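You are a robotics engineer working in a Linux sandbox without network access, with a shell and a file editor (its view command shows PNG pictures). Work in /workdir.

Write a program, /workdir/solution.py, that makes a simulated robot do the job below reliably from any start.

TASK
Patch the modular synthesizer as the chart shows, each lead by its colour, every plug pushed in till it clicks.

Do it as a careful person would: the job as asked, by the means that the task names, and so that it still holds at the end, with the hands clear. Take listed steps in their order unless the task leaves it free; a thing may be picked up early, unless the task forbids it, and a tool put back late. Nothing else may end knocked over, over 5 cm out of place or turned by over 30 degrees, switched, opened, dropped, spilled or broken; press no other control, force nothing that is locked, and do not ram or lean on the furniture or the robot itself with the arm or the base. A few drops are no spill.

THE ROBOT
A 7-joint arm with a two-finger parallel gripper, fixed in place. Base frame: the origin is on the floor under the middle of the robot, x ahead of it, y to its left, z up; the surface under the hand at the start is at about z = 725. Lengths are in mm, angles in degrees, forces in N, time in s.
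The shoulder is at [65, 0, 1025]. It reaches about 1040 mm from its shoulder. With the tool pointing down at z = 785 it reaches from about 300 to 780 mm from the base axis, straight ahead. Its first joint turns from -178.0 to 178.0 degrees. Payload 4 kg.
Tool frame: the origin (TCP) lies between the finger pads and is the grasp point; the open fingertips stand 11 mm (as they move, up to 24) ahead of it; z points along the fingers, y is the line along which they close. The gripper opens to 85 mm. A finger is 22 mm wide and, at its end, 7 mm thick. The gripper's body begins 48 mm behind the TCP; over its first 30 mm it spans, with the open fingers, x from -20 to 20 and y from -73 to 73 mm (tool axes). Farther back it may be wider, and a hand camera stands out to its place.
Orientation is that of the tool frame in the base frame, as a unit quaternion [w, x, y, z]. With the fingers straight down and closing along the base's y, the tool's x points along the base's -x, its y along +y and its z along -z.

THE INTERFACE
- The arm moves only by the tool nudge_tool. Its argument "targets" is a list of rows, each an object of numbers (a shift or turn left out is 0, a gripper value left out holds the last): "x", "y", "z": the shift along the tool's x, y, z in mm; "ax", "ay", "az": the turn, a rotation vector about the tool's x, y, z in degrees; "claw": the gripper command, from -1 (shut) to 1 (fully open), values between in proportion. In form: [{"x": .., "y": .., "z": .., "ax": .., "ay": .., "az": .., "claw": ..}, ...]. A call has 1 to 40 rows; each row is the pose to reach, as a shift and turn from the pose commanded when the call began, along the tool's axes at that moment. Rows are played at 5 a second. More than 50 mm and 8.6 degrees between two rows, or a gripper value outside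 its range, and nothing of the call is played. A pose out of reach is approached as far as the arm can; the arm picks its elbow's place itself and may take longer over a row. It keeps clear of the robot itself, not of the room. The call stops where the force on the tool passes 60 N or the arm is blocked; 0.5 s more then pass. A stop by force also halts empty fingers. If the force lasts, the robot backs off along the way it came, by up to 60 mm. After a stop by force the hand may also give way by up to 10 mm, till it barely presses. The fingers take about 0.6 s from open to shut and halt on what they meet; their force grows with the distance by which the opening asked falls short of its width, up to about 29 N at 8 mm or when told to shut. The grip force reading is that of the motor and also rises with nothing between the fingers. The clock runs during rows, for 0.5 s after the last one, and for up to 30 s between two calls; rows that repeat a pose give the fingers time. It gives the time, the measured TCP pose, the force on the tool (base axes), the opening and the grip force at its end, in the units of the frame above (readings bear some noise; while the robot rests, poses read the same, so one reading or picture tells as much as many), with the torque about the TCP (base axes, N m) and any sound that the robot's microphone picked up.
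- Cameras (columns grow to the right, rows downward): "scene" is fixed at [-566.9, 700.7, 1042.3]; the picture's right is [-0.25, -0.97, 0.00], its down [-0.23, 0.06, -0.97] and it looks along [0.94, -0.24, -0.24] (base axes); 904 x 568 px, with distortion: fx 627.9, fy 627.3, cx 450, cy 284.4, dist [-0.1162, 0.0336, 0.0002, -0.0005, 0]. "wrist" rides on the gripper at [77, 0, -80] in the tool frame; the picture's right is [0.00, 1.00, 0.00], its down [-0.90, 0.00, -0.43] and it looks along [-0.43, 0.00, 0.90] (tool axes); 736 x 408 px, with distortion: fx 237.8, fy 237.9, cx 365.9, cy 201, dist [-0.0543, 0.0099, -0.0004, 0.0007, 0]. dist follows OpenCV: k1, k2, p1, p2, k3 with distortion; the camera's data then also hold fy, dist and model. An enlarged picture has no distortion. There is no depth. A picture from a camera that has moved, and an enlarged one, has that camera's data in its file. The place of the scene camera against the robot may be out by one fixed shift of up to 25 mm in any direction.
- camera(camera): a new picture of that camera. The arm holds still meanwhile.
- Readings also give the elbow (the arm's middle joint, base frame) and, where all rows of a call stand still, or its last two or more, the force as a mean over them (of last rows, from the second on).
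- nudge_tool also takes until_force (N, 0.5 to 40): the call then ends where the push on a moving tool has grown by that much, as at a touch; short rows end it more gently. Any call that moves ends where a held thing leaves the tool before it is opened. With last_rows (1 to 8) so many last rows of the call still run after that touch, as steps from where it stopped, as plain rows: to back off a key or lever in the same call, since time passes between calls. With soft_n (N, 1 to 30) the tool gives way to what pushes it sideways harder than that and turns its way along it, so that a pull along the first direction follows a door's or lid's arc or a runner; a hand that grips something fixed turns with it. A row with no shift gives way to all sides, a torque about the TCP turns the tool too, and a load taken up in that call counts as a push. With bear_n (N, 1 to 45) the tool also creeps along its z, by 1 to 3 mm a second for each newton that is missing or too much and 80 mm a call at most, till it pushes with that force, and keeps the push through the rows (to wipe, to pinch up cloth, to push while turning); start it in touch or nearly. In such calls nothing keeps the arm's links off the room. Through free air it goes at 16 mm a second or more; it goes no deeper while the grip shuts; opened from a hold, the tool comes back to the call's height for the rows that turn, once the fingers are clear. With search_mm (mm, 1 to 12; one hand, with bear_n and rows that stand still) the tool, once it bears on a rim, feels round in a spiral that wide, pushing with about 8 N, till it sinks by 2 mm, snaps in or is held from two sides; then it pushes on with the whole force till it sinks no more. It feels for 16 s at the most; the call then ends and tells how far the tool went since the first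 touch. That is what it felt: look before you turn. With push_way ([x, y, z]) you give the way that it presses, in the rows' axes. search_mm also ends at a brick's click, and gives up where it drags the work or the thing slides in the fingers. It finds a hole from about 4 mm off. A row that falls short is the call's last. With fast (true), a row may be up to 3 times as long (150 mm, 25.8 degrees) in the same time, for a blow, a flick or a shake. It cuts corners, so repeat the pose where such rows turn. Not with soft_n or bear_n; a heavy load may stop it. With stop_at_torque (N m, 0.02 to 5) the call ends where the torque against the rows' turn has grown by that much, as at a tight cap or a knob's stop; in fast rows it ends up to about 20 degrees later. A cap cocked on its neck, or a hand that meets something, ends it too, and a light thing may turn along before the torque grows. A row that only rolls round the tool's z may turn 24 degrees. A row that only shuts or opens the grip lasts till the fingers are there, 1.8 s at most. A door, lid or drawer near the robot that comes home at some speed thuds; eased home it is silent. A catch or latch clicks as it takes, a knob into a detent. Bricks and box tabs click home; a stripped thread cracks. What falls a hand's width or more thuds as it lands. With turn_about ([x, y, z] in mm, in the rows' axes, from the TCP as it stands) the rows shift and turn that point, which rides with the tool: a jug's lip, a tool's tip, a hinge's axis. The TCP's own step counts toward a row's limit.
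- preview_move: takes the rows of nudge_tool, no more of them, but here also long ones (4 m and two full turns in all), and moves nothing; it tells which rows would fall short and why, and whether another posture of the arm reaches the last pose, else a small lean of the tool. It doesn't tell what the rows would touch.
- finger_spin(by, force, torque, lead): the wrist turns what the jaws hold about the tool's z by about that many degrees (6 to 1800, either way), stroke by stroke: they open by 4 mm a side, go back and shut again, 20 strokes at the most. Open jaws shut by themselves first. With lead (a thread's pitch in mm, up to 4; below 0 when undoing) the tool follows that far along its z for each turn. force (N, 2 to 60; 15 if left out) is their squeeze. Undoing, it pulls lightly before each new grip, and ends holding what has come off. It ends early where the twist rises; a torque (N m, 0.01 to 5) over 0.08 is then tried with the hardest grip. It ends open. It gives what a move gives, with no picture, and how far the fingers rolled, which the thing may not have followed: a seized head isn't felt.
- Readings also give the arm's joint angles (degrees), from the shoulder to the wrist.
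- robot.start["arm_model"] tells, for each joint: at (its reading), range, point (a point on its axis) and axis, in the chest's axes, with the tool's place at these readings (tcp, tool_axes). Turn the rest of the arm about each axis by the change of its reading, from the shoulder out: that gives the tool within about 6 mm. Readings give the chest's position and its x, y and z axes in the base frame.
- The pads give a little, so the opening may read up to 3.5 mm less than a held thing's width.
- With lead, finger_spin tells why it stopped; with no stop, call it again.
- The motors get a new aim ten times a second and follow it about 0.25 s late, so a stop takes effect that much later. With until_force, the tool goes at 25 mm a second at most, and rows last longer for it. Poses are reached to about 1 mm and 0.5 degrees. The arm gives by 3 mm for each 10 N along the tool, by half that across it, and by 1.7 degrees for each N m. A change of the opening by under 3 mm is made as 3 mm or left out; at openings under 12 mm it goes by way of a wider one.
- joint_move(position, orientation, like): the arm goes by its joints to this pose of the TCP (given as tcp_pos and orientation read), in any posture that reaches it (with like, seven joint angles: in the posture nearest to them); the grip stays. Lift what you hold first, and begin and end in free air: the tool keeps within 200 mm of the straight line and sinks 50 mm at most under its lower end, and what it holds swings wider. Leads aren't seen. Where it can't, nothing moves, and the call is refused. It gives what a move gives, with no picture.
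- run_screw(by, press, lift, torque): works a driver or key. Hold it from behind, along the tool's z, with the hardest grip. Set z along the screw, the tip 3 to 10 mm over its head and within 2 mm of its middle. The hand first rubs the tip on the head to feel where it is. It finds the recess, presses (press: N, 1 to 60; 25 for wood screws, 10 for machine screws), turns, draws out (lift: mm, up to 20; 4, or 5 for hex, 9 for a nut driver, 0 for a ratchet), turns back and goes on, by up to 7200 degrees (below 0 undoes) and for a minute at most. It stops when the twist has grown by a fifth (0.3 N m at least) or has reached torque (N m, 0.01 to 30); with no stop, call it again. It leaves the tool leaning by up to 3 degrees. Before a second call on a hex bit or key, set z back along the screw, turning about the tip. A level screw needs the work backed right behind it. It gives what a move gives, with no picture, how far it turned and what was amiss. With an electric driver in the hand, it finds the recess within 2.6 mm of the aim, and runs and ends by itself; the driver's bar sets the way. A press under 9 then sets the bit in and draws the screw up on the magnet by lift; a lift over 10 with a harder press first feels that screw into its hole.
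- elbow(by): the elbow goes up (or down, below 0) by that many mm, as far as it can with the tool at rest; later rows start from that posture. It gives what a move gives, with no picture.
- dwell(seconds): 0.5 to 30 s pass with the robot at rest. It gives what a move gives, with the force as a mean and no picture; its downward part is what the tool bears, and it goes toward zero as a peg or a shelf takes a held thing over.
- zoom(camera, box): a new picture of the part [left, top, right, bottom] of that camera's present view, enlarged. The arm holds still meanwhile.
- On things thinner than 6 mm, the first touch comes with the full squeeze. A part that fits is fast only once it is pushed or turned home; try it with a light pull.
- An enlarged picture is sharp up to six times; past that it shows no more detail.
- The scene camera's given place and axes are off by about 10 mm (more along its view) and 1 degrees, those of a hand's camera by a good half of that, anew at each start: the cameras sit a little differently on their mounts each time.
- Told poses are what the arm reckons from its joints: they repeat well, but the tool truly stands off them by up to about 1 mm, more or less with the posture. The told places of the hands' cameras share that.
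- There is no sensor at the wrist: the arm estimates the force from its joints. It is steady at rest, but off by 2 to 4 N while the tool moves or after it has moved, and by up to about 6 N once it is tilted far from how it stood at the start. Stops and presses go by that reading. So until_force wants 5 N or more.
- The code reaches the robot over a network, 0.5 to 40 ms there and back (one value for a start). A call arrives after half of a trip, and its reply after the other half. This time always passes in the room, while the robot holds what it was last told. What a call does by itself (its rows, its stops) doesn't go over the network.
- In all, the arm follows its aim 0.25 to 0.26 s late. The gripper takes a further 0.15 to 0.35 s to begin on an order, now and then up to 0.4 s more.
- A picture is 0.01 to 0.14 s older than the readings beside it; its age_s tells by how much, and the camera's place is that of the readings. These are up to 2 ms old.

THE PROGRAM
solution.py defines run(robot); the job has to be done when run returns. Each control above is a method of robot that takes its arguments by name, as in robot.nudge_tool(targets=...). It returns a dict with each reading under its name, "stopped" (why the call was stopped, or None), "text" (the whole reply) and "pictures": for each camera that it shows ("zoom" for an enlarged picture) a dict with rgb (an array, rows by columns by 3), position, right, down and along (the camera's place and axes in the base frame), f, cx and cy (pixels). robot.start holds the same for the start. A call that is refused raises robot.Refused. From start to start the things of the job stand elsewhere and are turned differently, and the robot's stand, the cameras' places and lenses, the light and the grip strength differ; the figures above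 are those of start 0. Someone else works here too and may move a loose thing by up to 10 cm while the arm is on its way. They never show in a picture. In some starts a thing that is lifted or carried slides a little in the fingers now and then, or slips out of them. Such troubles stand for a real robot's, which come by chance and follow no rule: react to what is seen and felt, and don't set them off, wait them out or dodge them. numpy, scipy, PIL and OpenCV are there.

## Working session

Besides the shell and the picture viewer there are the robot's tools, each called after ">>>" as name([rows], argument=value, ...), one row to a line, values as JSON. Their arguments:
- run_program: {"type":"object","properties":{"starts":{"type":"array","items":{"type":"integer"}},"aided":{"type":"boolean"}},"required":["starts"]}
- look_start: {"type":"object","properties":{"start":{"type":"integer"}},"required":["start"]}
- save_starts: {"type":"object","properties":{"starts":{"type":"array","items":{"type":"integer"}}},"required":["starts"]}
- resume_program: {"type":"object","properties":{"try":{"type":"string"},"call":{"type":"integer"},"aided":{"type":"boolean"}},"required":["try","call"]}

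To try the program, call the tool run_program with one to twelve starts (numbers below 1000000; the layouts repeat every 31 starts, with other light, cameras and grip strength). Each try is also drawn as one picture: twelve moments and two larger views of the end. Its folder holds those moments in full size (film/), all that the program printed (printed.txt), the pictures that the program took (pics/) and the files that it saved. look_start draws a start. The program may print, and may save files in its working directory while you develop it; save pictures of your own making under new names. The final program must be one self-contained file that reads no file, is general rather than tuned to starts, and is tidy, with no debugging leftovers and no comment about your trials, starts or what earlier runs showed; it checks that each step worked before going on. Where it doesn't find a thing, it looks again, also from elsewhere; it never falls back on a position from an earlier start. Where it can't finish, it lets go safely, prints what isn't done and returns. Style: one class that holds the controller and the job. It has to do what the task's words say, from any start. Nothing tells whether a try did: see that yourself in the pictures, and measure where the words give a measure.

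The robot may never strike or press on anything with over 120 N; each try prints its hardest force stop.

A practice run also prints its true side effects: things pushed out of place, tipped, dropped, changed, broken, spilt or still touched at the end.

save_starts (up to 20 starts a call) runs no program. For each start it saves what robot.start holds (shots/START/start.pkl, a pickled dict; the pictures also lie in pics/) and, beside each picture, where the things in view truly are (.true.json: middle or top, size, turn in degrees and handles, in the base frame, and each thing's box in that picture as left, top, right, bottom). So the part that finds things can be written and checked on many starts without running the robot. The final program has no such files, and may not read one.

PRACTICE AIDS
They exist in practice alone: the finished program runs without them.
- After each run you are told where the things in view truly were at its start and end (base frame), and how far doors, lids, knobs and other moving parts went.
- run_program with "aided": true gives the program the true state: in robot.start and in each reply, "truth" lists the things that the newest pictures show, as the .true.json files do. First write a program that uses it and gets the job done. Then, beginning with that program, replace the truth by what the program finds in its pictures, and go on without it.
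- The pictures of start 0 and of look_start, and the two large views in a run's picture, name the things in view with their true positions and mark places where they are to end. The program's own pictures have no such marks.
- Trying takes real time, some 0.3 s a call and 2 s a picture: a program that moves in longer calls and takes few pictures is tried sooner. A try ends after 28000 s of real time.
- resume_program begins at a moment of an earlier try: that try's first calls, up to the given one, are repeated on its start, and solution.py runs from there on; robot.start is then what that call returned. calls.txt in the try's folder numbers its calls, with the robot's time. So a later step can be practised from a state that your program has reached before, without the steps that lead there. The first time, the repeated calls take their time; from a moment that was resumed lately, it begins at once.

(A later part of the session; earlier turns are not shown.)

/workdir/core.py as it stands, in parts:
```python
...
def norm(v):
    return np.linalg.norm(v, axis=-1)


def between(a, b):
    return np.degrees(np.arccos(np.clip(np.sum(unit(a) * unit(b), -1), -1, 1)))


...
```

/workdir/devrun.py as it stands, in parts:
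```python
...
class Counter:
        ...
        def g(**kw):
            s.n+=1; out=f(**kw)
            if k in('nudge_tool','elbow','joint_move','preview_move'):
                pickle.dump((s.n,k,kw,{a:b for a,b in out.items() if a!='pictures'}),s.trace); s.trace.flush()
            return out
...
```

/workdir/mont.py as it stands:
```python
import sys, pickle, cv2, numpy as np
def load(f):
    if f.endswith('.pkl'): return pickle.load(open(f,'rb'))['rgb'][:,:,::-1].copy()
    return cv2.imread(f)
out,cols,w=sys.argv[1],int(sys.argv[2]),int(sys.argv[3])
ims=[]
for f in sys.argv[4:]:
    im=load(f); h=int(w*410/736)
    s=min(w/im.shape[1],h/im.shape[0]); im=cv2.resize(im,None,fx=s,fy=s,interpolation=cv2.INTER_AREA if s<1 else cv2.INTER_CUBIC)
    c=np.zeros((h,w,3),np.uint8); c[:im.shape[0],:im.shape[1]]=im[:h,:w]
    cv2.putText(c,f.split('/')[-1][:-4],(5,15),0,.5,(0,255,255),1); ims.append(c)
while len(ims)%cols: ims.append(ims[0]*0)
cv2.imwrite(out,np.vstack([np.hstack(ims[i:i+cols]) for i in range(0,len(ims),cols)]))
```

View /workdir/m.jpg

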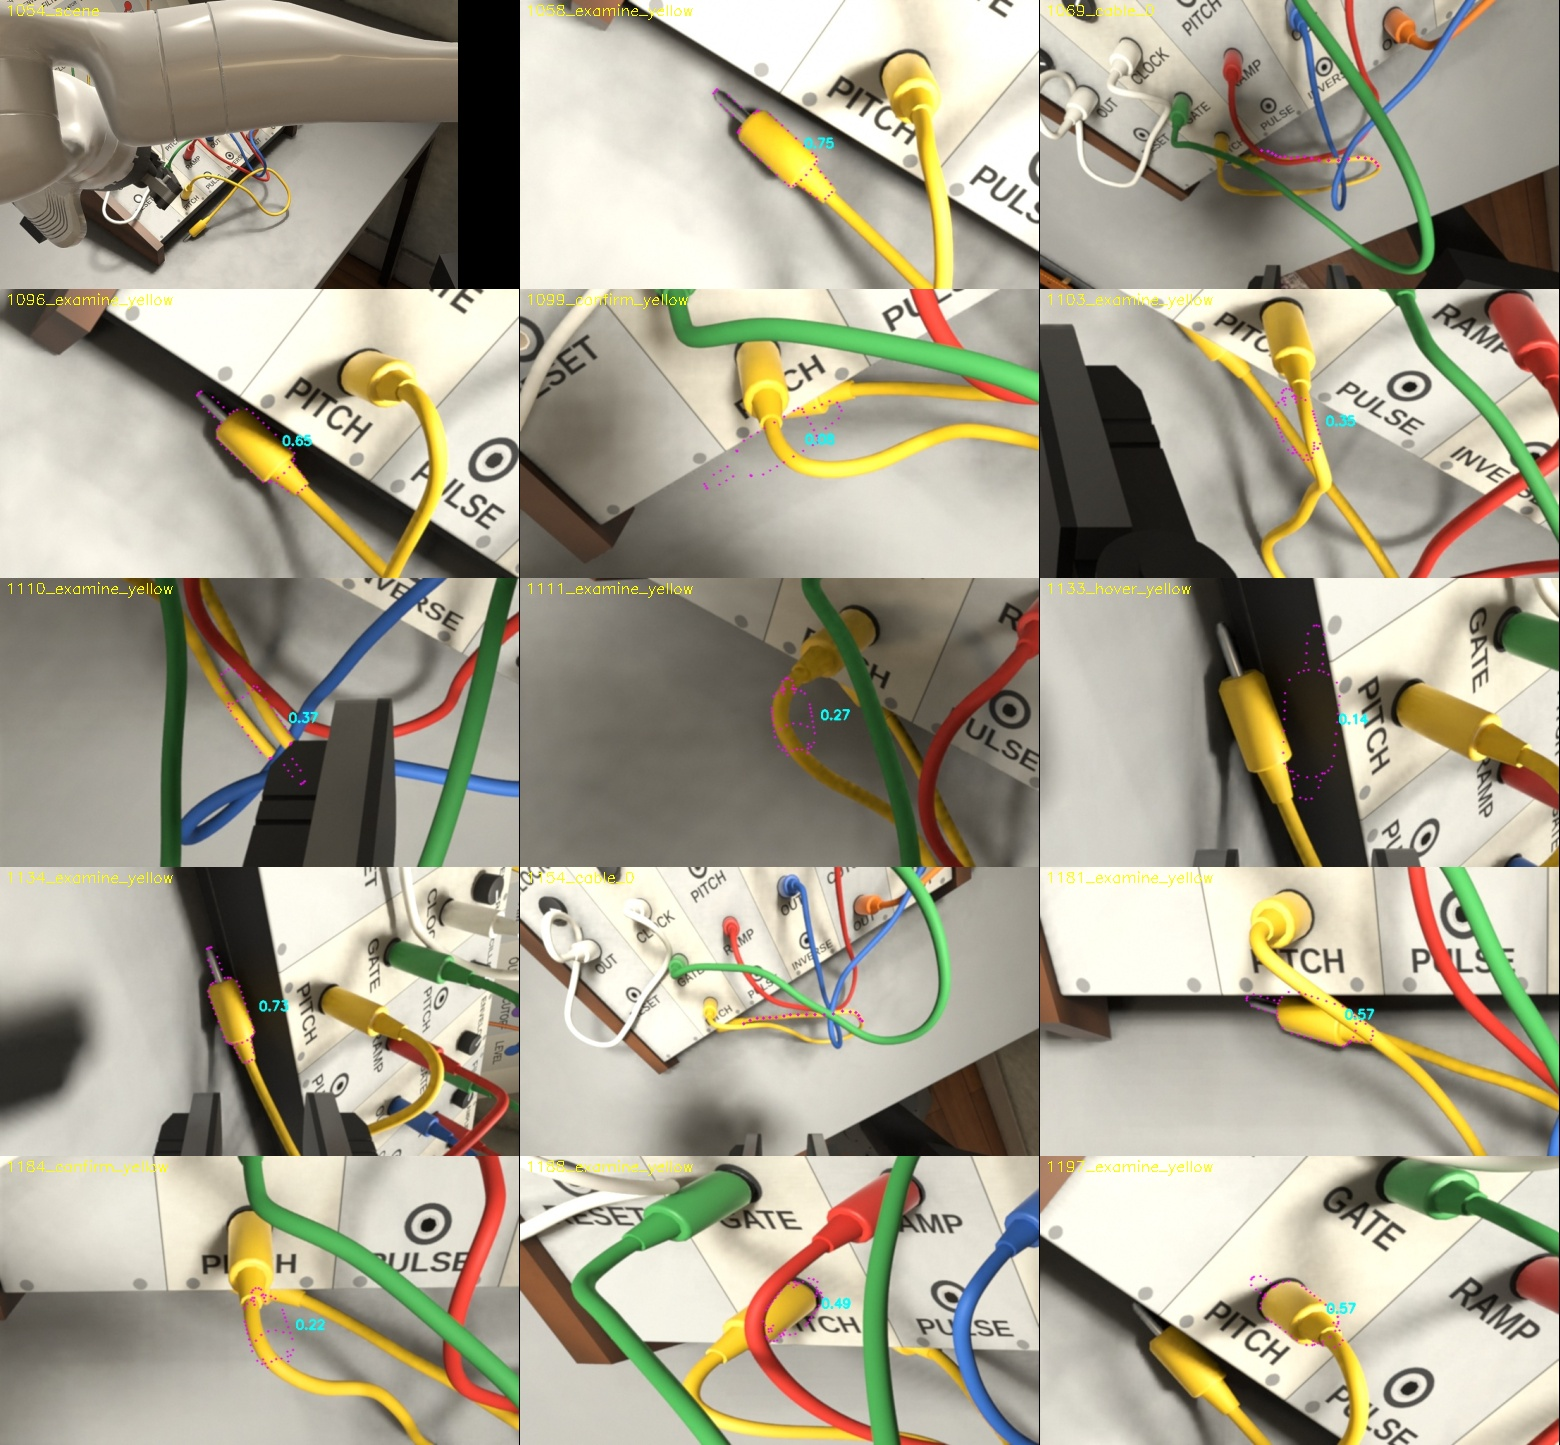

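```bash
cd /workdir && sed -n 836,886p core.py; awk '$1>=884' runs/022_start52/log.txt | grep -v " went \| elbow \|costs () \|sight [a-z]* () \|rehearsal\|move ended\|at grasp\| push\| to table" | cut -c1-150 | head -75
```

```text
    def relief(self, view):
        """The fine light and dark of a picture at the panel's scale; 0 on the fingers and on coloured things."""
        scale, rgb = view['f'] / norm(self.origin - view['eye']), self.balanced(view['rgb'])
        grey = np.log(rgb.mean(2) + 0.05)
        detail = cv2.GaussianBlur(grey, (0, 0), 0.7 * scale) - cv2.GaussianBlur(grey, (0, 0), 4 * scale)
        plain = np.uint8(np.ptp(rgb, axis=2) < 0.3 * rgb.max(2) + 0.04) * self.hand_mask(view)
        return np.clip(detail, -0.25, 0.25) * cv2.erode(plain, disc(int(3 * scale) | 1))

    def flat_panel(self, image, view, swing=0., margin=0):
        """An image as it lies on the panel, turned by swing, and round it: a pixel to the mm."""
        u, v, _ = panel_axes(self.yaw + swing).T
        return sample(image, view, sheet(self.origin, u, v, np.arange(-164. - margin, 165 + margin),
                                         np.arange(-62. - margin, 99 + margin)))

    def view_panel(self):
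        across = level_axes(self.yaw)[:, 0]
        self.look_at(self.origin, 330, lambda t, r: between(t, self.normal()) + 30 * np.abs(r[..., 0] @ across), above=20.)
        return self.close_up(self.on_panel([0, 15, 0]), 290)

    def learn_face(self, views):
        """Keeps how the panel's face looks, so that it can be found again when plugs hide its jacks."""
        flats = np.array([self.flat_panel(self.relief(view), view) for view in views + [self.view_panel()]])
        self.face = (flats.sum(0) / np.maximum((flats != 0).sum(0), 1)).astype(np.float32)

    def match_face(self, view):
        """Moves the panel's place to where a picture shows its face; gives how well it fits there."""
        image = self.relief(view)
        for margin, reach, step in ((110, 30, 1.5), (16, 3, 0.5), (110, 0.5, 0.5), (4, 0.6, 0.2)):
            fits = []
            for swing in np.radians(np.arange(-reach, reach + 0.1, step)):
                match = cv2.matchTemplate(self.flat_panel(image, view, swing, margin), self.face, cv2.TM_CCORR)
                fits.append((match[1:-1, 1:-1].max() / np.sum(self.face ** 2), swing, match))
            best, swing, match = max(fits, key=lambda fit: fit[0])
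            j, i = np.add(np.unravel_index(match[1:-1, 1:-1].argmax(), np.subtract(match.shape, 2)), 1)
            self.yaw += swing
            seen = self.on_panel([summit(match[j], i) - margin, summit(match[:, i], j) - margin, 0]) - view['eye']
            self.origin = view['eye'] + seen * (self.origin - view['eye'])[2] / seen[2]
        return best

    def follow_panel(self):
        """Looks whether the synthesizer has shifted, and if so places it anew."""
        origin, yaw, foot = self.origin, self.yaw, self.chart_frame(self.chart)[0]
        view = self.view_panel()
        match = self.match_face(view)
        self.note('FOLLOW', match, (self.origin - origin) @ level_axes(yaw), np.degrees(self.yaw - yaw))
        self.show('follow', view)
        if match < 0.15 or norm(self.origin - origin) + 130 * abs(self.yaw - yaw) < 1.5:
            self.origin, self.yaw = origin, yaw
        self.chart = np.r_[self.table_place(foot)[:2], self.chart[2] + yaw - self.yaw, self.chart[3]]
        self.shaken = False

884 ===== blue ((3 1)) 1412.80
908 in sight blue (0.58 0.38) ((0.80 True [-3.6 -105.1 5.9] [-0.99 0.17 0.00]))
908 costs (119.25) (0.00)
910 plan 134.49 90 [51 39 0 118 0 23 76] None
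912 hover [0.56 0.78] 0.57 [-3.3 -105.5 5.9] [-0.98 0.17 0.00] [35 34 -22 116 23 34 54]
915 straddling [0.74] [0.74] [-0.05 -0.20 0.21] 0.82
916 shut 11.50 28.60
918 held 0.66 tip [25.9 0.2 19.1] angle 89.81 -0.25 was [25.8 0.0 19.1] 89.59
920 HELD BACK False [-3.9 -104.8 219.5] 17 34 11.50 stopped in row 21: the force on the tool changed by as much 
922 HELD BACK True [-2.2 -105.4 218.8] 17 34 11.50 stopped in row 3: the force on the tool changed by as much a
931 HELD BACK False [58.0 -103.3 174.1] 17 27 11.50 stopped in row 20: the force on the tool changed by as much 
933 HELD BACK True [58.1 -105.1 174.7] 17 27 11.50 stopped in row 3: the force on the tool changed by as much a
941 laid False [1.1 -108.2 9.3] [-0.3 0.1 1.7]
952 FOLLOW 0.65 [0.53 -0.03 0.00] 0.20
952 ===== blue ((3 1)) 1518.20
956 in sight blue (0.62 0.31) ((0.76 True [3.2 -107.8 5.8] [-0.99 0.10 0.00]))
956 costs (258.34) (1)
960 plan 180.63 120 [74 47 0 111 41 44 21] None
962 hover [0.69 0.77] 0.71 [3.4 -107.6 5.8] [-0.99 0.10 0.00] [56 44 -29 109 52 63 12]
965 straddling [0.68] [0.68] [0.08 0.01 0.05] 0.12
966 shut 12.20 28.40
968 held 0.71 tip [22.5 0.8 14.5] angle 119.14 0.71 was [23.9 0.0 11.6] 119.88
977 laid True [192.3 -99.8 7.0] [0.2 -1.8 0.4]
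978 REGRIP (None [192.4 -99.8 6.0] [-0.97 -0.23 0.00])
981 skimmed 35 [0.29 0.76 -0.31] [0.6 -0.4 -2.3]
982 straddling [0.25] [0.52] [13.9 -5.7 13.7] 18.61
983 shut 2.90 28.60
986 SOUGHT None
995 ===== blue ((3 1)) 1597.20
1003 in sight blue (0.61) ((0.76 False [124.8 -137.4 6.0] [-0.81 -0.53 -0.26]))
1003 costs (126.46) (0.00)
1006 confirm [0.79 0.69] [125.1 -136.6 7.7] [-0.84 -0.52 -0.18]
1010 plan 137.95 90 [38 37 -0 129 47 11 85] None
1012 hover [0.74 0.79 0.73] 0.61 [125.1 -136.3 7.8] [-0.82 -0.53 -0.22] [29 29 -13 128 40 22 92]
1015 straddling [0.82] [0.82] [0.10 -0.27 -0.30] 2.31
1016 shut 11.50 28.70
1018 held 0.63 tip [26.2 0.4 21.5] angle 85.96 -0.22 was [27.0 -0.0 18.8] 90.19
1025 laid True [191.8 -150.1 6.9] [-0.50 -0.20 1.20]
1026 REGRIP (None [191.8 -150.0 6.0] [-1.00 0.05 0.00])
1029 skimmed 40 [-0.55 0.02 -0.72] [-0.10 1.10 0.50]
1030 straddling [0.59] [0.68] [6.5 0.8 -6.0] 24.71
1031 shut 12.20 26.30
1033 held 0.54 tip [23.9 0.1 31.6] angle 64.29 -0.19 was [23.8 0.0 31.6] 64.29
1038 laid True [191.8 -124.8 8.7] [-0.60 -1.50 1.00]
1039 REGRIP (None [191.8 -125.0 6.0] [-0.95 0.30 0.00])
1042 skimmed 40 [-0.34 0.67 0.02] [-0.80 1.50 -0.10]
1043 straddling [0.25] [0.64] [6.6 -1.6 6.9] 18.45
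1045 skimmed 40 [-0.56 1.06 0.28] [1.00 -0.10 1.00]
1046 shut 12.20 28.80
1048 held 0.20 tip [12.2 0.6 44.9] angle 40.20 0.47 was [12.1 0.0 44.8] 40.18
1066 laid True [224.0 25.0 6.8] [0.90 1.00 1.00]
1067 REGRIP (None [224.0 25.0 6.0] [-0.68 0.73 0.00])
1070 skimmed 30 [-0.11 0.33 0.15] [0.4 1.0 2.2]
1071 straddling [0.28] [0.61] [6.0 -1.5 8.7] 12.53
1073 skimmed 30 [-0.19 0.02 -0.07] [0.4 3.1 2.1]
1074 shut 7.00 27.90
1077 SOUGHT (0.68 False [-2.6 11.1 -4.7] 9.95)
1079 skimmed 40 [-0.33 0.08 -0.24] [0.50 1.00 1.20]
1080 straddling [0.65] [0.65] [2.2 -2.3 5.8] 19.71
1081 shut 12.20 29.10
1083 held 0.66 tip [16.3 -5.1 50.3] angle 40.65 -9.04 was [13.3 0.0 44.5] 40.26
1097 carry (3 1) 210.00 70.31 97.52 [83 33 -1 136 98 54 -18]
1101 held 0.60 tip [16.2 -5.2 50.2] angle 40.75 -9.02 was [16.3 -5.1 50.3] 40.65
1102 above [0.0 0.1 8.3] False [0.00 0.00 0.00] [0.69 -0.16 0.48]
1103 touch [0.4 0.4 -5.5] [0.85 -0.10 -0.18] None
1109 held 0.26 tip [16.1 -5.4 50.2] angle 40.66 -9.36 was [16.2 -5.2 50.2] 40.75
1109 stands True -3.86
1110 NOT ENTERED 0.00
1112 held 0.19 tip [15.8 -5.1 50.0] angle 40.57 -9.32 was [16.1 -5.4 50.2] 40.66
1122 FOLLOW 0.67 [0.17 -0.16 0.00] 0.20
1122 ===== blue ((3 1)) 1788.50
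1126 in sight blue (0.57) ((0.62 False [25.4 -7.1 71.6] [-0.06 0.31 -0.95]))
1126 costs (190.50) (1)
1129 confirm [0.61 0.63] [26.9 -6.1 73.7] [-0.06 0.32 -0.95]
1133 plan 91.78 30 [70 38 0 122 87 34 2] ((3 1) 220.00 20.54)
```

```bash
cd /workdir && awk '$1>=1101 && $1<=1110' runs/022_start52/log.txt | cut -c1-250;  awk '$1>=1133' runs/022_start52/log.txt | grep -v " went \| elbow \|costs () \|sight [a-z]* () \|rehearsal\|move ended\| push\| to table" | awk '$1<1140 || $1>=1300' | cut -c1-150 | head -42; cd runs/022_start52/d; python ../../../mont.py ../../../m.jpg 4 400 $(ls | grep "jpg" | awk -F_ '($1>=908 && $1<1140) || ($1>1300 && $1<1345)' | grep "examine\|hover\|straddle\|held\|slit\|snag" | grep -v "^091[258]\|^096\|^100\|^101" | head -28)
```

```text
1101 held 0.60 tip [16.2 -5.2 50.2] angle 40.75 -9.02 was [16.3 -5.1 50.3] 40.65
1102 above [0.0 0.1 8.3] False [0.00 0.00 0.00] [0.69 -0.16 0.48]
1103    move ended stopped in row 8: the force on the tool changed by as much as was asked; the commanded pos 0.00 [0.60 -0.60 -0.20] [81 49 0 132 110 57 -33]
1103 touch [0.4 0.4 -5.5] [0.85 -0.10 -0.18] None
1104 push [1.9 1.6 -6.9] [0.9 0.5 7.7] None
1105 push [1.2 2.6 -6.8] [-1.8 -0.7 12.4] None
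1106 push [1.0 2.3 -6.7] [-4.6 -3.5 19.9] None
1107 push [0.8 2.5 -6.9] [-5.0 -7.0 23.2] None
1109 held 0.26 tip [16.1 -5.4 50.2] angle 40.66 -9.36 was [16.2 -5.2 50.2] 40.75
1109 stands True -3.86
1110    move ended stopped in row 5: the held thing left the tool; the commanded pose is now the measured one 0.00 [0.40 -0.30 0.40] [83 47 1 133 107 57 -32]
1110 NOT ENTERED 0.00
1133 plan 91.78 30 [70 38 0 122 87 34 2] ((3 1) 220.00 20.54)
1135 hover [0.38 0.53] 0.05 [26.8 -7.2 78.2] [-0.09 0.26 -0.96] [75 34 -4 122 77 39 6]
1300 ===== blue ((3 1)) 2080.70
1306 in sight blue (0.46 0.40) ((0.53 False [17.5 -9.1 62.1] [0.84 0.54 0.07]))
1306 costs (213.75) (0.44)
1309 confirm [0.57 0.65] [26.9 -6.8 73.3] [-0.07 0.31 -0.95]
1311 plan 108.94 30 [52 45 0 83 8 61 13] ((3 1) 110.00 3.21)
1313 hover [0.61 0.58 0.66] 0.11 [27.3 -6.9 73.2] [-0.06 0.34 -0.94] [48 47 -12 72 16 73 8]
1315 at grasp [-8.6 20.5 28.6] [0.4 1.5 4.2]
1320 ===== blue ((3 1)) 2106.20
1324 in sight blue (0.51) ((0.55 False [16.7 -9.3 61.0] [0.84 0.54 0.07]))
1324 costs (191.88) (0.22)
1327 confirm [0.51 0.68] [26.8 -6.5 73.5] [-0.07 0.32 -0.94]
1331 plan 141.48 30 [70 38 0 121 82 34 3] ((3 1) 200.00 3.57)
1333 hover [0.36 0.50] 0.06 [26.9 -7.4 77.9] [-0.06 0.30 -0.95] [67 36 -15 120 76 45 5]
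1338 ===== blue ((3 1)) 2129.90
1344 in sight blue (0.50) ((0.54 False [16.8 -9.4 61.3] [0.84 0.54 0.08]))
1344 costs (195.00) (0.25)
1347 confirm [0.52 0.69] [27.0 -6.7 73.8] [-0.07 0.33 -0.94]
1351 plan 174.49 30 [65 40 -0 102 39 44 20] ((3 1) 160.00 1.10)
1353 hover [0.54 0.50] 0.12 [27.6 -6.5 73.3] [-0.04 0.33 -0.94] [61 39 -13 97 43 56 15]
1354 HELD BACK False [-25.9 -8.6 121.0] 0 4 21.10 stopped in row 4: the force on the tool changed by as much a
1356 HELD BACK True [-25.2 -8.7 120.9] 0 4 21.80 stopped in row 4: the force on the tool changed by as much a
1359 at grasp [-40.6 5.8 34.1] [0.2 -2.7 -0.1]
1367 FOLLOW 0.63 [0.43 -0.28 0.00] 0.00
1367 ===== blue ((3 1)) 2163.70
1371 in sight blue (0.47 0.45) ((0.54 False [22.2 -10.1 68.9] [0.81 0.58 0.09]))
1371 costs (170.00) (0.00)
1374 confirm [0.49 0.65] [25.6 -8.0 73.0] [-0.02 0.39 -0.92]
1383 CABLE [0.56 0.65 0.56 0.64 0.67 0.66 0.71 0.67 0.72 0.69 0.67 0.70 0.68 0.65 0.65 0.57 0.47 0.62 0.61] [[26.2 -14.1 96.2] [25.1 -26.3 115.7] [7.6
1389 plan 33.15 65 [55 53 0 66 11 86 6] None
1392 at grasp [0.15 0.15 -0.03] [0.6 -1.6 -0.9]
1393 pinched 11.50 8
1394 slit {'green': np.float32(0.2861136), 'yellow': np.float32(0.0), 'red': np.float32(0.0), 'blue': np.float32(0.6885417), 'purple': np.float32(0.0)
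1402 laid True [287.8 0.2 17.6] [2.4 -0.8 1.7]
1403 REGRIP (None [287.7 0.3 6.0] [0.53 0.84 0.00])
1406 skimmed 30 [-0.26 -0.33 0.05] [1.20 1.10 0.40]
1407 straddling [0.21] [0.66] [6.9 5.3 13.9] 19.92
1409 skimmed 30 [-0.23 0.56 -0.09] [1.10 -0.30 0.70]
1410 shut 6.40 28.00
1413 SOUGHT (0.82 False [-8.4 -0.8 -19.2] 25.07)
1415 skimmed 30 [0.24 0.23 -0.47] [0.40 -0.40 1.20]
```

View /workdir/m.jpg

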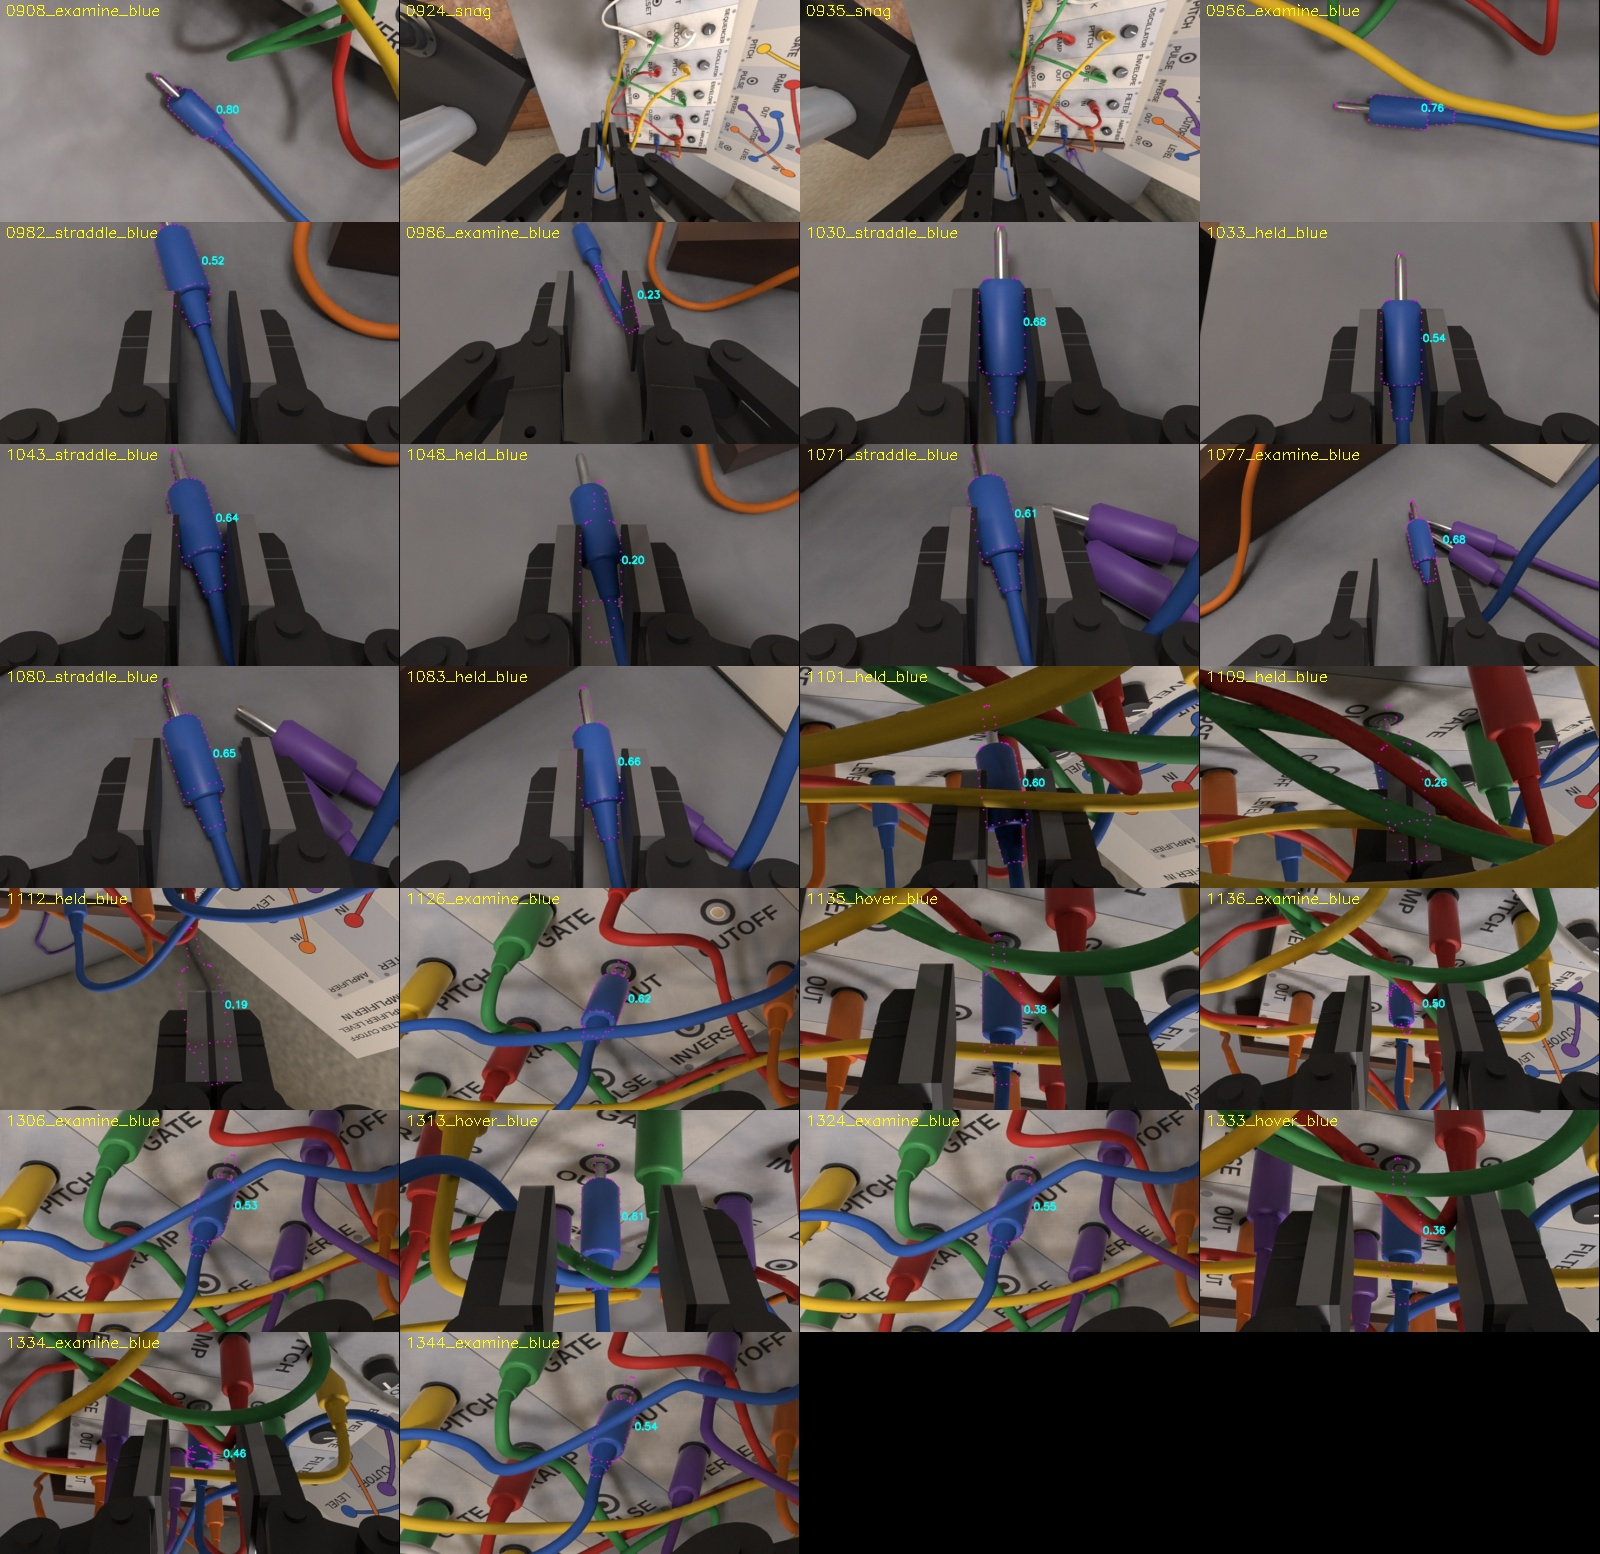

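```bash
cd /workdir && awk '$1>=712 && $1<1102' runs/022_start56/log.txt | grep -v " went \| elbow \|costs \|sight [a-z]* (.*) ()\|rehearsal\|move ended\| push\| to table" | cut -c1-170 | head -48; cd runs/022_start56/d; python ../../../mont.py ../../../m.jpg 4 400 $(ls | grep "jpg" | awk -F_ '($1>=712 && $1<1103)' | grep "scene\|hover\|straddle\|held\|slit\|snag\|cable_0\|confirm" | head -28)
```

```text
712 ===== red ((2 1)) 1177.50
716 in sight red (0.59 0.30) ((0.74 True [-183.9 -62.0 6.1] [-0.98 0.22 0.00]))
718 plan 132.84 105 [78 57 -0 74 10 62 30] None
720 hover [0.76 0.74] 0.58 [-184.4 -62.0 7.0] [-0.98 0.19 -0.11] [66 56 -25 70 29 74 17]
722 at grasp [0.19 -0.03 -0.21] [-0.20 -0.40 1.00]
723 straddling [0.71] [0.71] [0.52 0.00 -0.80] 0.26
724 shut 12.00 42.40
726 held 0.43 tip [24.8 0.5 14.7] angle 105.06 0.17 was [25.1 0.0 14.8] 104.97
738 laid True [96.1 -125.0 8.1] [0.8 -1.8 0.5]
739 REGRIP (None [96.0 -125.0 6.0] [0.91 0.41 0.00])
742 skimmed 30 [0.07 1.04 0.63] [0.3 -0.8 2.0]
743 straddling [0.24] [0.39] [11.8 -0.1 -35.1] 59.92
744 shut 0.00 31.30
747 SOUGHT None
753 ===== red ((2 1)) 1260.10
809 CABLE [0.52 0.69 0.67 0.72 0.66 0.72 0.72 0.70 0.68 0.69 0.65 0.66 0.60 0.71 0.69 0.66 0.63 0.69 0.68 0.69 0.59 0.56 0.59 0.59 0.63 0.67 0.68 0.65 0.69 0.69 0.68 0.66
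813 plan -85.87 65 [56 36 0 135 4 -13 40] None
816 at grasp [0.30 0.42 -0.55] [0.10 -0.40 1.50]
817 pinched 2.40 272
818 slit {'green': np.float32(0.0), 'yellow': np.float32(0.0), 'red': np.float32(0.7086286), 'blue': np.float32(0.0), 'purple': np.float32(0.0), 'orange': np.float32(0.00
818 HAUL 8.68 [-14.8 -87.9 45.3] [271.0 -80.2 91.2] [158.6 -128.7 6.0]
836 ===== red ((2 1)) 1368.60
846 in sight red (0.56) ((0.63 False [96.2 -88.7 6.6] [0.74 -0.63 0.22]))
849 confirm [0.76 0.63] [96.9 -89.0 6.1] [0.75 -0.66 -0.03]
857 plan 142.81 105 [29 38 -0 129 -76 14 -50] None
859 hover [0.50 0.76 0.64] 0.51 [96.4 -88.7 5.9] [0.76 -0.65 0.00] [20 30 -11 128 -32 16 -94]
861 at grasp [0.3 0.2 1.8] [-0.7 -0.8 6.3]
862 straddling [0.53] [0.53] [-1.6 -0.4 -0.6] 7.03
863 shut 12.00 35.20
865 held 0.56 tip [21.3 -0.2 10.9] angle 120.35 -0.85 was [25.4 0.0 16.8] 105.13
881 laid True [191.2 -74.1 9.5] [-0.3 0.5 8.0]
882 REGRIP (None [190.8 -74.7 6.0] [-0.78 -0.62 0.00])
885 skimmed 30 [-12.0 -9.8 13.8] [-0.40 -0.40 -0.50]
893 ===== red ((2 1)) 1452.50
901 in sight red (0.45) ((0.53 False [167.9 -71.7 9.6] [0.79 0.27 -0.54]))
904 confirm [0.50 0.62] [167.4 -71.4 5.4] [0.95 0.30 0.01]
919 CABLE [0.73 0.66 0.69 0.66 0.69 0.70 0.48 0.52 0.57 0.67 0.70 0.70 0.69 0.59 0.68 0.69 0.70 0.68 0.68] [[148.3 -77.9 7.3] [125.0 -83.1 6.5] [115.7 -89.7 25.0] [132.6 
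927 plan 36.78 65 [42 37 0 129 -112 -8 21] None
930 at grasp [-0.30 -0.43 0.89] [-0.9 -1.5 4.6]
931 pinched 2.40 24
932 slit {'green': np.float32(0.0), 'yellow': np.float32(0.0), 'red': np.float32(0.006309911), 'blue': np.float32(0.063752614), 'purple': np.float32(0.0), 'orange': np.fl
938 ===== red ((2 1)) 1509.50
946 in sight red (0.70) ((0.76 True [122.1 -63.3 6.1] [0.99 -0.11 0.00]))
969 CABLE [0.66 0.69 0.68 0.62 0.65 0.63 0.52 0.12 0.25 0.50 0.66 0.71 0.70 0.66 0.68 0.70 0.69 0.70 0.69] [[102.1 -60.3 6.1] [79.5 -59.9 12.9] [64.6 -71.2 23.8] [78.6 -8
977 plan 59.49 65 [19 44 -0 116 -56 41 87] None
980 at grasp [7.6 2.5 14.0] [-0.70 -0.30 0.30]
985 ===== red ((2 1)) 1568.10
991 in sight red (0.60) ((0.50 False [121.8 -63.5 31.3] [0.72 -0.12 -0.68]))
```

View /workdir/m.jpg

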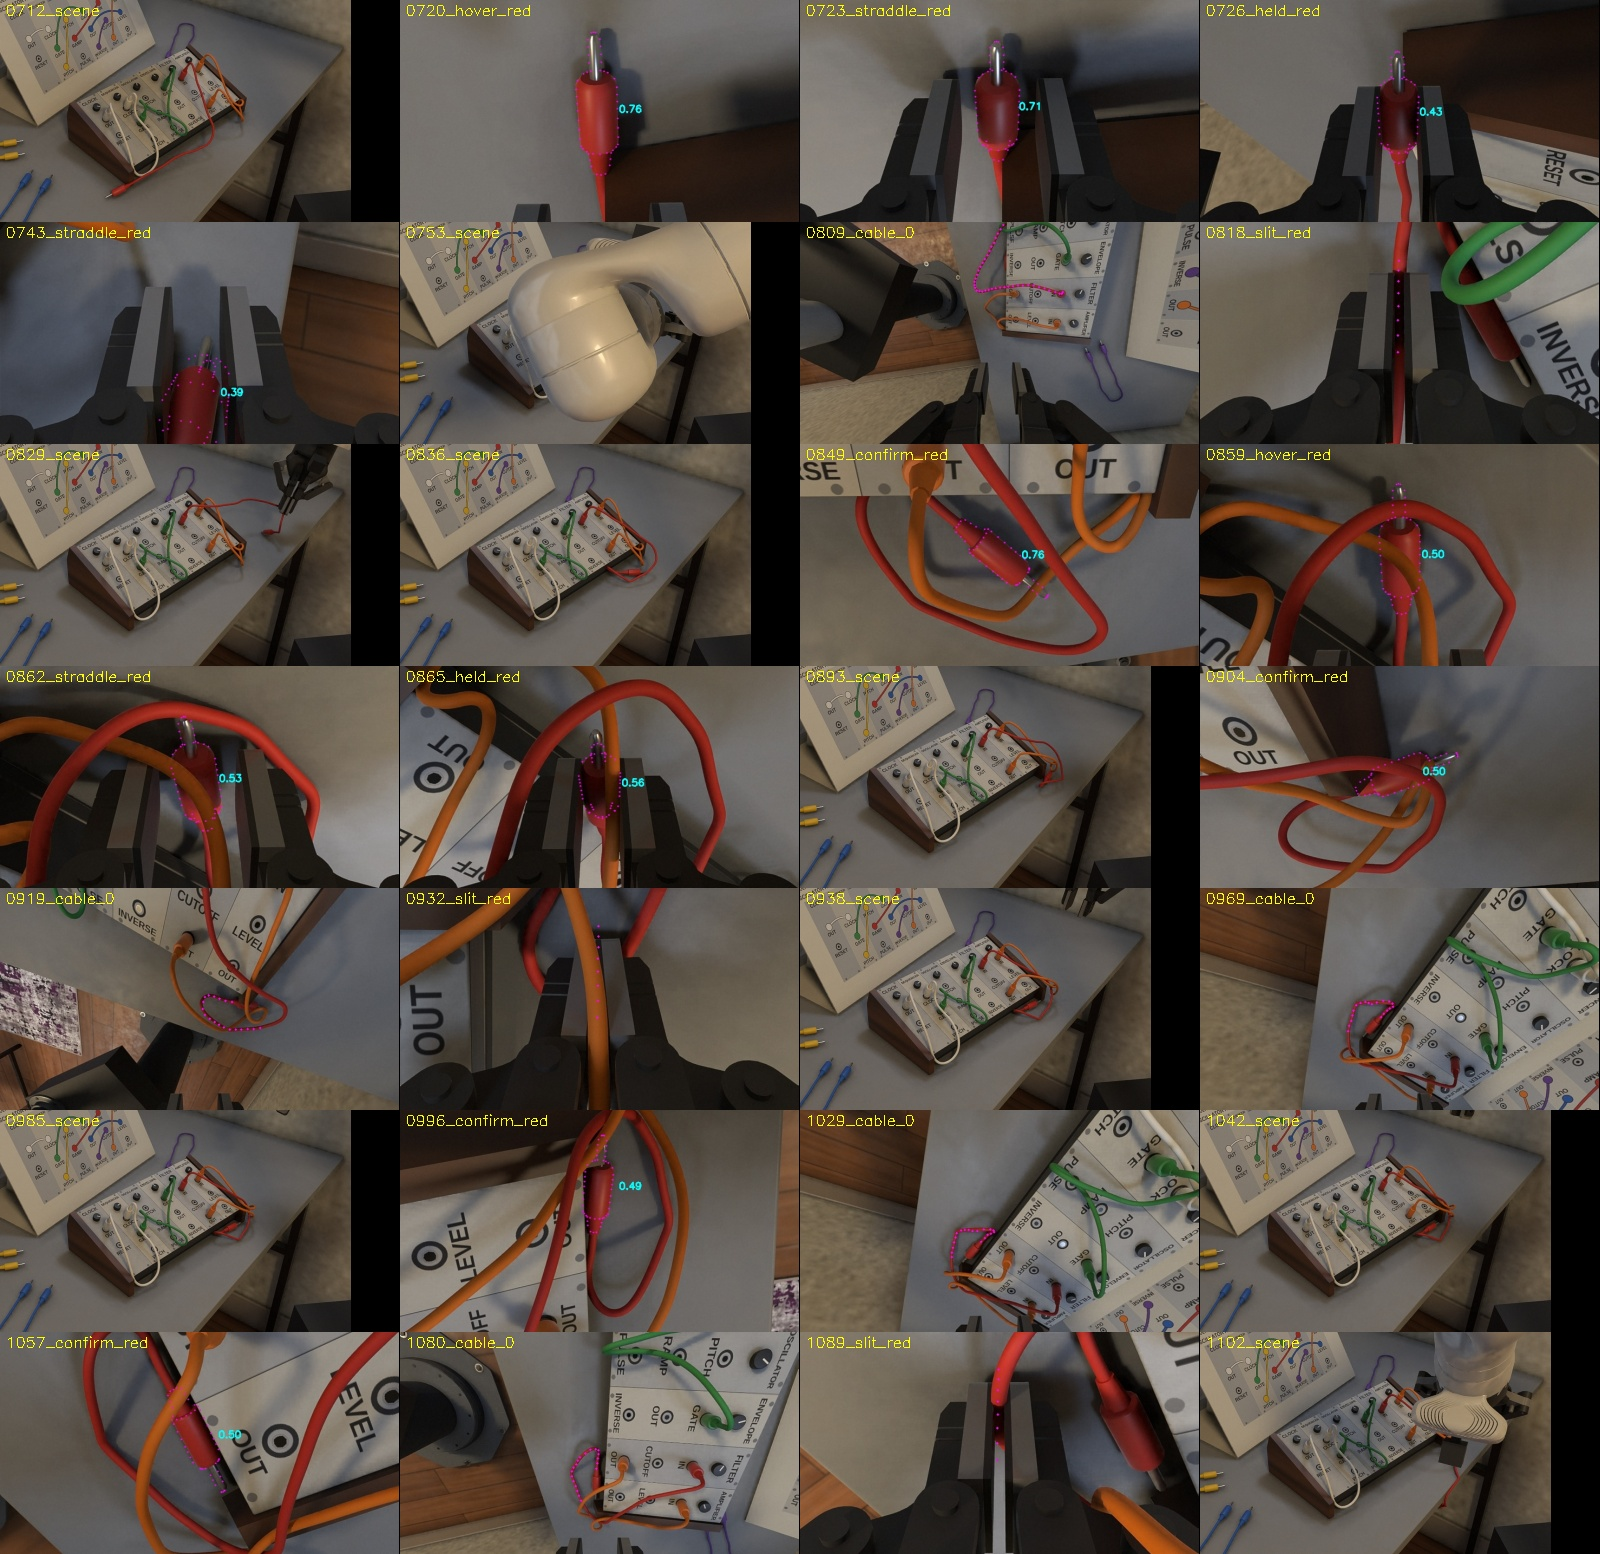

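```bash
cd /workdir && cat > t32.py <<'P'
from at import *
import collections
pat=sys.argv[1]
rows=[]
for run in sorted(glob.glob(f'runs/{pat}')):
    run=run[5:]; L=[l.split() for l in open(f'runs/{run}/log.txt')]; raw=open(f'runs/{run}/log.txt').read().splitlines()
    teth=None; done={}
    for i,w in enumerate(L):
        if len(w)<2: continue
        if w[1]=='INSERTED' or w[1]=='UNCLICKED': done.setdefault(w[2],(int(w[3][1:]),int(w[4][:-1])))
        if w[1]=='=====': teth=raw[i].count('(')==2; col=w[2]; src=None
        if w[1] in('hover','moved'): src=np.array([float(x) for x in re.findall(r'\[([^\]]*)\]',raw[i])[-3 if w[1]=='hover' else -2].split()])
        if w[1]=='REGRIP' and w[2]=='(None':
            m,way=[np.array([float(x) for x in g.split()]) for g in re.findall(r'\[([^\]]*)\]',raw[i])]
            first=None; out=None; sl=None; ang=None
            for j in range(i+1,len(L)):
                k=L[j][1] if len(L[j])>1 else ''
                if k=='straddling' and sl is None: sl=re.findall(r'\[([^\]]*)\]',raw[j])
                if k=='shut' and first is None: first=float(L[j][2])
                if k=='held' and ang is None: ang=raw[j].split('held')[1].split('was')[0]
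                if k in('carry','REGRIP','====='): out=k; break
            s=''
            if teth and col in done:
                c,r=done[col]; tw=np.array([50*(c-2.5),38*(1-r)-25]); d=m[:2]-tw
                s='d %3.0f a %3.0f'%(norm(d),between(np.r_[d,0],way))
            a2=between((m-src)*[1,1,0],way) if src is not None and norm((m-src)[:2])>25 else -1
            rows.append((teth,out,first,f"{run[-2:]} {w[0]} {col[:3]} {m[0]:.0f},{m[1]:.0f} {s} mv {a2:.0f} sh {first} {out} st {sl and sl[0]} {sl and sl[2]} {ang if out=='REGRIP' else ''}"))
            src=m
for t in (False,True):
    print(t,collections.Counter((o,None if f is None else 12 if f>9 else 6 if f>4 else 3 if f>1 else 0) for a,o,f,_ in rows if a==t))
if len(sys.argv)>2:
  for a,o,f,s in rows:
    if a==(sys.argv[2]=='1') and (a or o!='carry' or f<9): print(s)
P
python t32.py '022_*' 1
```

```text
False Counter({('carry', 12): 38, ('=====', None): 8, ('REGRIP', 12): 4, ('=====', 6): 2, ('carry', 6): 2, ('=====', 0): 2, ('=====', 12): 1})
True Counter({('carry', 12): 25, ('REGRIP', 12): 24, ('=====', 12): 4, ('=====', None): 3, ('=====', 0): 2, ('=====', 3): 2, (None, 0): 1, ('carry', 6): 1, ('=====', 6): 1, (None, 12): 1, ('carry', 3): 1})
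45 462 pur 223,25 d 157 a 107 mv 177 sh None ===== st None None 
45 490 pur 288,-0 d 215 a  60 mv 95 sh 10.4 ===== st 0.72 2.3 3.0 2.4 
45 897 blu 192,-74 d  83 a 108 mv 159 sh 12.0 REGRIP st 0.35 3.7 3.7 6.6  0.60 tip [11.7 8.8 53.0] angle 31.83 13.91 
45 927 blu 192,-125 d 120 a  89 mv 54 sh 12.0 REGRIP st 0.39 2.5 2.8 6.1  0.80 tip [11.2 6.4 52.5] angle 29.98 10.20 
45 940 blu 192,-150 d 142 a  87 mv 60 sh 11.6 carry st 0.34 2.5 1.2 4.0 
46 229 red 161,-100 d 142 a 116 mv 171 sh 9.9 REGRIP st 0.34 26.6 1.7 -22.8  0.25 tip [10.3 -0.1 46.9] angle 35.27 0.01 
46 246 red 128,-125 d 148 a 115 mv 42 sh 0.0 ===== st 0.09 -2.9 -0.1 -2.0 
46 1008 ora 289,-125 d 214 a  23 mv 25 sh 11.8 carry st 0.71 -1.25 -0.52 0.72 
48 507 whi -224,-150 d 191 a  44 mv 11 sh 12.0 REGRIP st 0.60 -1.6 0.1 -5.1  0.17 tip [6.9 0.0 47.7] angle 29.71 0.06 
48 525 whi -320,-75 d 214 a  10 mv 52 sh 12.0 REGRIP st 0.21 -3.4 0.1 -6.6  0.26 tip [7.6 -0.1 46.3] angle 29.70 -0.06 
48 543 whi -320,-25 d 199 a  42 mv 60 sh 12.0 ===== st 0.22 -1.8 -0.1 -5.7 
48 584 whi -224,100 d 132 a  79 mv 19 sh 11.5 carry st 0.31 4.0 -0.0 4.4 
49 489 pur 192,-125 d 178 a  42 mv 106 sh 11.5 carry st 0.58 2.3 -0.9 1.0 
49 1040 blu 192,-150 d 142 a  53 mv 3 sh 11.9 carry st 0.53 -0.4 1.1 -5.4 
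50 1078 gre 96,-150 d 177 a  75 mv 37 sh 11.5 REGRIP st 0.54 2.2 -0.5 -7.5  0.65 tip [19.0 0.0 30.1] angle 59.30 -0.32 
50 1094 gre 32,-149 d 162 a  96 mv 172 sh 11.5 REGRIP st 0.60 -1.7 -0.7 -0.7  0.77 tip [13.1 0.1 39.3] angle 44.05 0.27 
50 1110 gre 64,-150 d 168 a  85 mv 10 sh 12.0 carry st 0.73 -0.13 0.21 -0.83 
50 1324 whi -192,-124 d 153 a  86 mv 108 sh 12.0 carry st 0.64 -0.71 0.20 -1.06 
51 120 red -32,-150 d 125 a  95 mv 11 sh 12.0 carry st 0.77 1.8 0.6 2.3 
51 272 ora 256,-150 d 201 a  42 mv 4 sh 12.0 carry st 0.72 0.91 -0.65 0.84 
51 507 whi -225,-151 d 192 a  57 mv 13 sh 11.6 REGRIP st 0.49 3.1 0.1 -0.4  0.56 tip [20.4 0.3 35.4] angle 60.76 0.08 
51 525 whi -320,-50 d 205 a   2 mv 63 sh 12.0 REGRIP st 0.22 2.4 3.3 1.3  0.55 tip [5.4 0.1 36.4] angle 38.55 -0.82 
51 539 whi -288,-124 d 213 a  10 mv 83 sh 12.0 ===== st 0.24 1.7 0.8 -0.3 
51 587 whi -256,-25 d 137 a 121 mv 32 sh 12.3 carry st 0.26 2.9 -2.5 2.0 
51 704 blu -160,-126 d 211 a  73 mv 169 sh 12.0 carry st 0.73 -1.0 0.7 -1.6 
51 1409 pur 224,-150 d 218 a  11 mv 2 sh 12.0 REGRIP st 0.36 7.8 0.6 -1.9  0.47 tip [25.1 -0.5 34.0] angle 63.93 -0.63 
51 1424 pur 192,-124 d 178 a  37 mv 124 sh 12.0 carry st 0.69 3.1 0.3 2.3 
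51 1636 yel -223,-150 d 172 a  28 mv 1 sh 0.0 None st 0.12 0.2 -2.7 3.2 
52 318 whi -320,-50 d 205 a  25 mv 69 sh 12.2 carry st 0.73 2.6 0.1 2.4 
52 553 gre 128,-150 d 192 a  70 mv 133 sh 12.2 REGRIP st 0.59 1.9 -0.0 -1.2  0.63 tip [16.6 0.1 38.6] angle 50.97 -0.30 
52 571 gre 63,-150 d 168 a  89 mv 169 sh 11.5 carry st 0.56 2.9 0.8 1.3 
52 978 blu 192,-100 d 101 a 119 mv 169 sh 2.9 ===== st 0.25 13.9 -5.7 13.7 
52 1026 blu 192,-150 d 142 a 121 mv 171 sh 12.2 REGRIP st 0.59 6.5 0.8 -6.0  0.54 tip [23.9 0.1 31.6] angle 64.29 -0.19 
52 1039 blu 192,-125 d 120 a 141 mv -1 sh 12.2 REGRIP st 0.25 6.6 -1.6 6.9  0.20 tip [12.2 0.6 44.9] angle 40.20 0.47 
52 1067 blu 224,25 d 111 a 106 mv 55 sh 7.0 carry st 0.28 6.0 -1.5 8.7 
52 1251 pur 257,-50 d 183 a  80 mv 105 sh 11.5 REGRIP st 0.60 2.6 0.2 -2.0  0.69 tip [22.2 0.5 35.0] angle 63.36 -0.01 
52 1266 pur 289,-0 d 215 a  51 mv 1 sh 11.5 carry st 0.73 -0.10 0.50 -0.45 
52 1403 blu 288,0 d 165 a  49 mv -1 sh 6.4 ===== st 0.21 6.9 5.3 13.9 
52 1518 blu 257,-25 d 132 a  88 mv 145 sh 12.2 REGRIP st 0.32 -1.7 0.9 -5.6  0.28 tip [7.3 0.2 47.5] angle 29.73 0.01 
52 1535 blu 288,50 d 179 a  63 mv 20 sh 11.5 REGRIP st 0.54 14.9 0.1 -26.5  0.58 tip [3.1 0.5 42.2] angle 29.22 0.50 
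52 1546 blu 288,100 d 205 a  51 mv 2 sh 11.5 None st 0.62 -1.6 0.3 -3.8 
53 795 pur 288,-24 d 213 a  56 mv 55 sh 11.9 REGRIP st 0.71 -3.5 0.4 -4.2  0.73 tip [8.5 2.0 42.3] angle 43.00 3.72 
53 809 pur 288,-0 d 215 a  53 mv -1 sh 3.5 ===== st 0.26 -4.2 0.2 -13.6 
53 857 pur 224,-150 d 194 a  36 mv 104 sh 11.5 carry st 0.73 0.1 0.4 1.7 
54 189 red 0,-125 d 103 a 125 mv 70 sh 12.1 carry st 0.70 1.01 1.14 0.45 
54 564 ora 289,-25 d 217 a  54 mv 99 sh 12.1 REGRIP st 0.76 -2.6 0.2 -1.4  0.71 tip [12.3 1.0 42.2] angle 43.74 2.55 
54 577 ora 256,26 d 201 a  70 mv 26 sh 12.1 carry st 0.75 -0.99 -0.32 -1.19 
54 699 gre 96,-126 d 156 a  98 mv 166 sh 12.1 carry st 0.48 6.7 -0.4 -2.5 
54 883 whi -32,-150 d 169 a  79 mv 12 sh 12.4 REGRIP st 0.24 2.7 3.5 5.1  0.79 tip [10.9 9.1 51.3] angle 31.57 14.75 
54 905 whi -95,-100 d 115 a 149 mv 93 sh 12.1 carry st 0.73 2.6 0.2 -5.2 
54 1545 pur 192,-150 d 188 a  44 mv 118 sh 12.1 carry st 0.29 4.6 2.0 8.0 
55 291 ora 192,-150 d 146 a  30 mv 53 sh 12.0 carry st 0.77 -2.3 0.3 -2.3 
55 692 blu 192,-124 d 119 a  94 mv 148 sh 11.6 REGRIP st 0.28 7.4 1.2 1.1  0.59 tip [23.2 0.1 40.0] angle 55.12 -0.32 
55 707 blu 192,-100 d 101 a 132 mv -1 sh 12.4 carry st 0.34 5.7 -0.9 2.6 
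55 996 pur 289,1 d 215 a  54 mv 46 sh None ===== st None None 
55 1029 pur 192,-149 d 171 a  47 mv 109 sh 11.6 REGRIP st 0.22 15.1 -0.5 -33.8  0.26 tip [8.0 0.2 45.7] angle 30.03 0.31 
55 1048 pur 224,-150 d 195 a  40 mv 2 sh 3.2 carry st 0.15 -4.9 2.4 -10.4 
56 139 whi -96,-149 d 165 a  91 mv 24 sh 12.0 REGRIP st 0.46 8.0 -0.1 -9.1  0.52 tip [25.6 0.0 27.6] angle 62.20 -0.18 
56 153 whi -128,-100 d 114 a 117 mv 98 sh 12.0 carry st 0.53 2.2 0.5 -1.8 
56 544 gre 95,-125 d 154 a  87 mv 32 sh 11.5 REGRIP st 0.55 2.6 -0.9 -10.4  0.54 tip [11.3 -0.2 39.9] angle 50.31 -0.65 
56 565 gre 160,-125 d 193 a  69 mv 23 sh 11.5 REGRIP st 0.61 -1.9 0.7 -8.7  0.59 tip [5.6 0.2 38.6] angle 32.78 -0.69 
56 586 gre 64,-125 d 143 a  98 mv 157 sh 12.0 ===== st 0.44 -0.7 -0.5 -10.2 
56 739 red 96,-125 d 140 a 106 mv 37 sh 0.0 ===== st 0.24 11.8 -0.1 -35.1 
56 882 red 191,-75 d 145 a 104 mv 150 sh None ===== st None None 
56 1326 pur -96,-125 d 136 a 178 mv 170 sh 12.0 carry st 0.43 -0.6 -0.6 -4.4 
```

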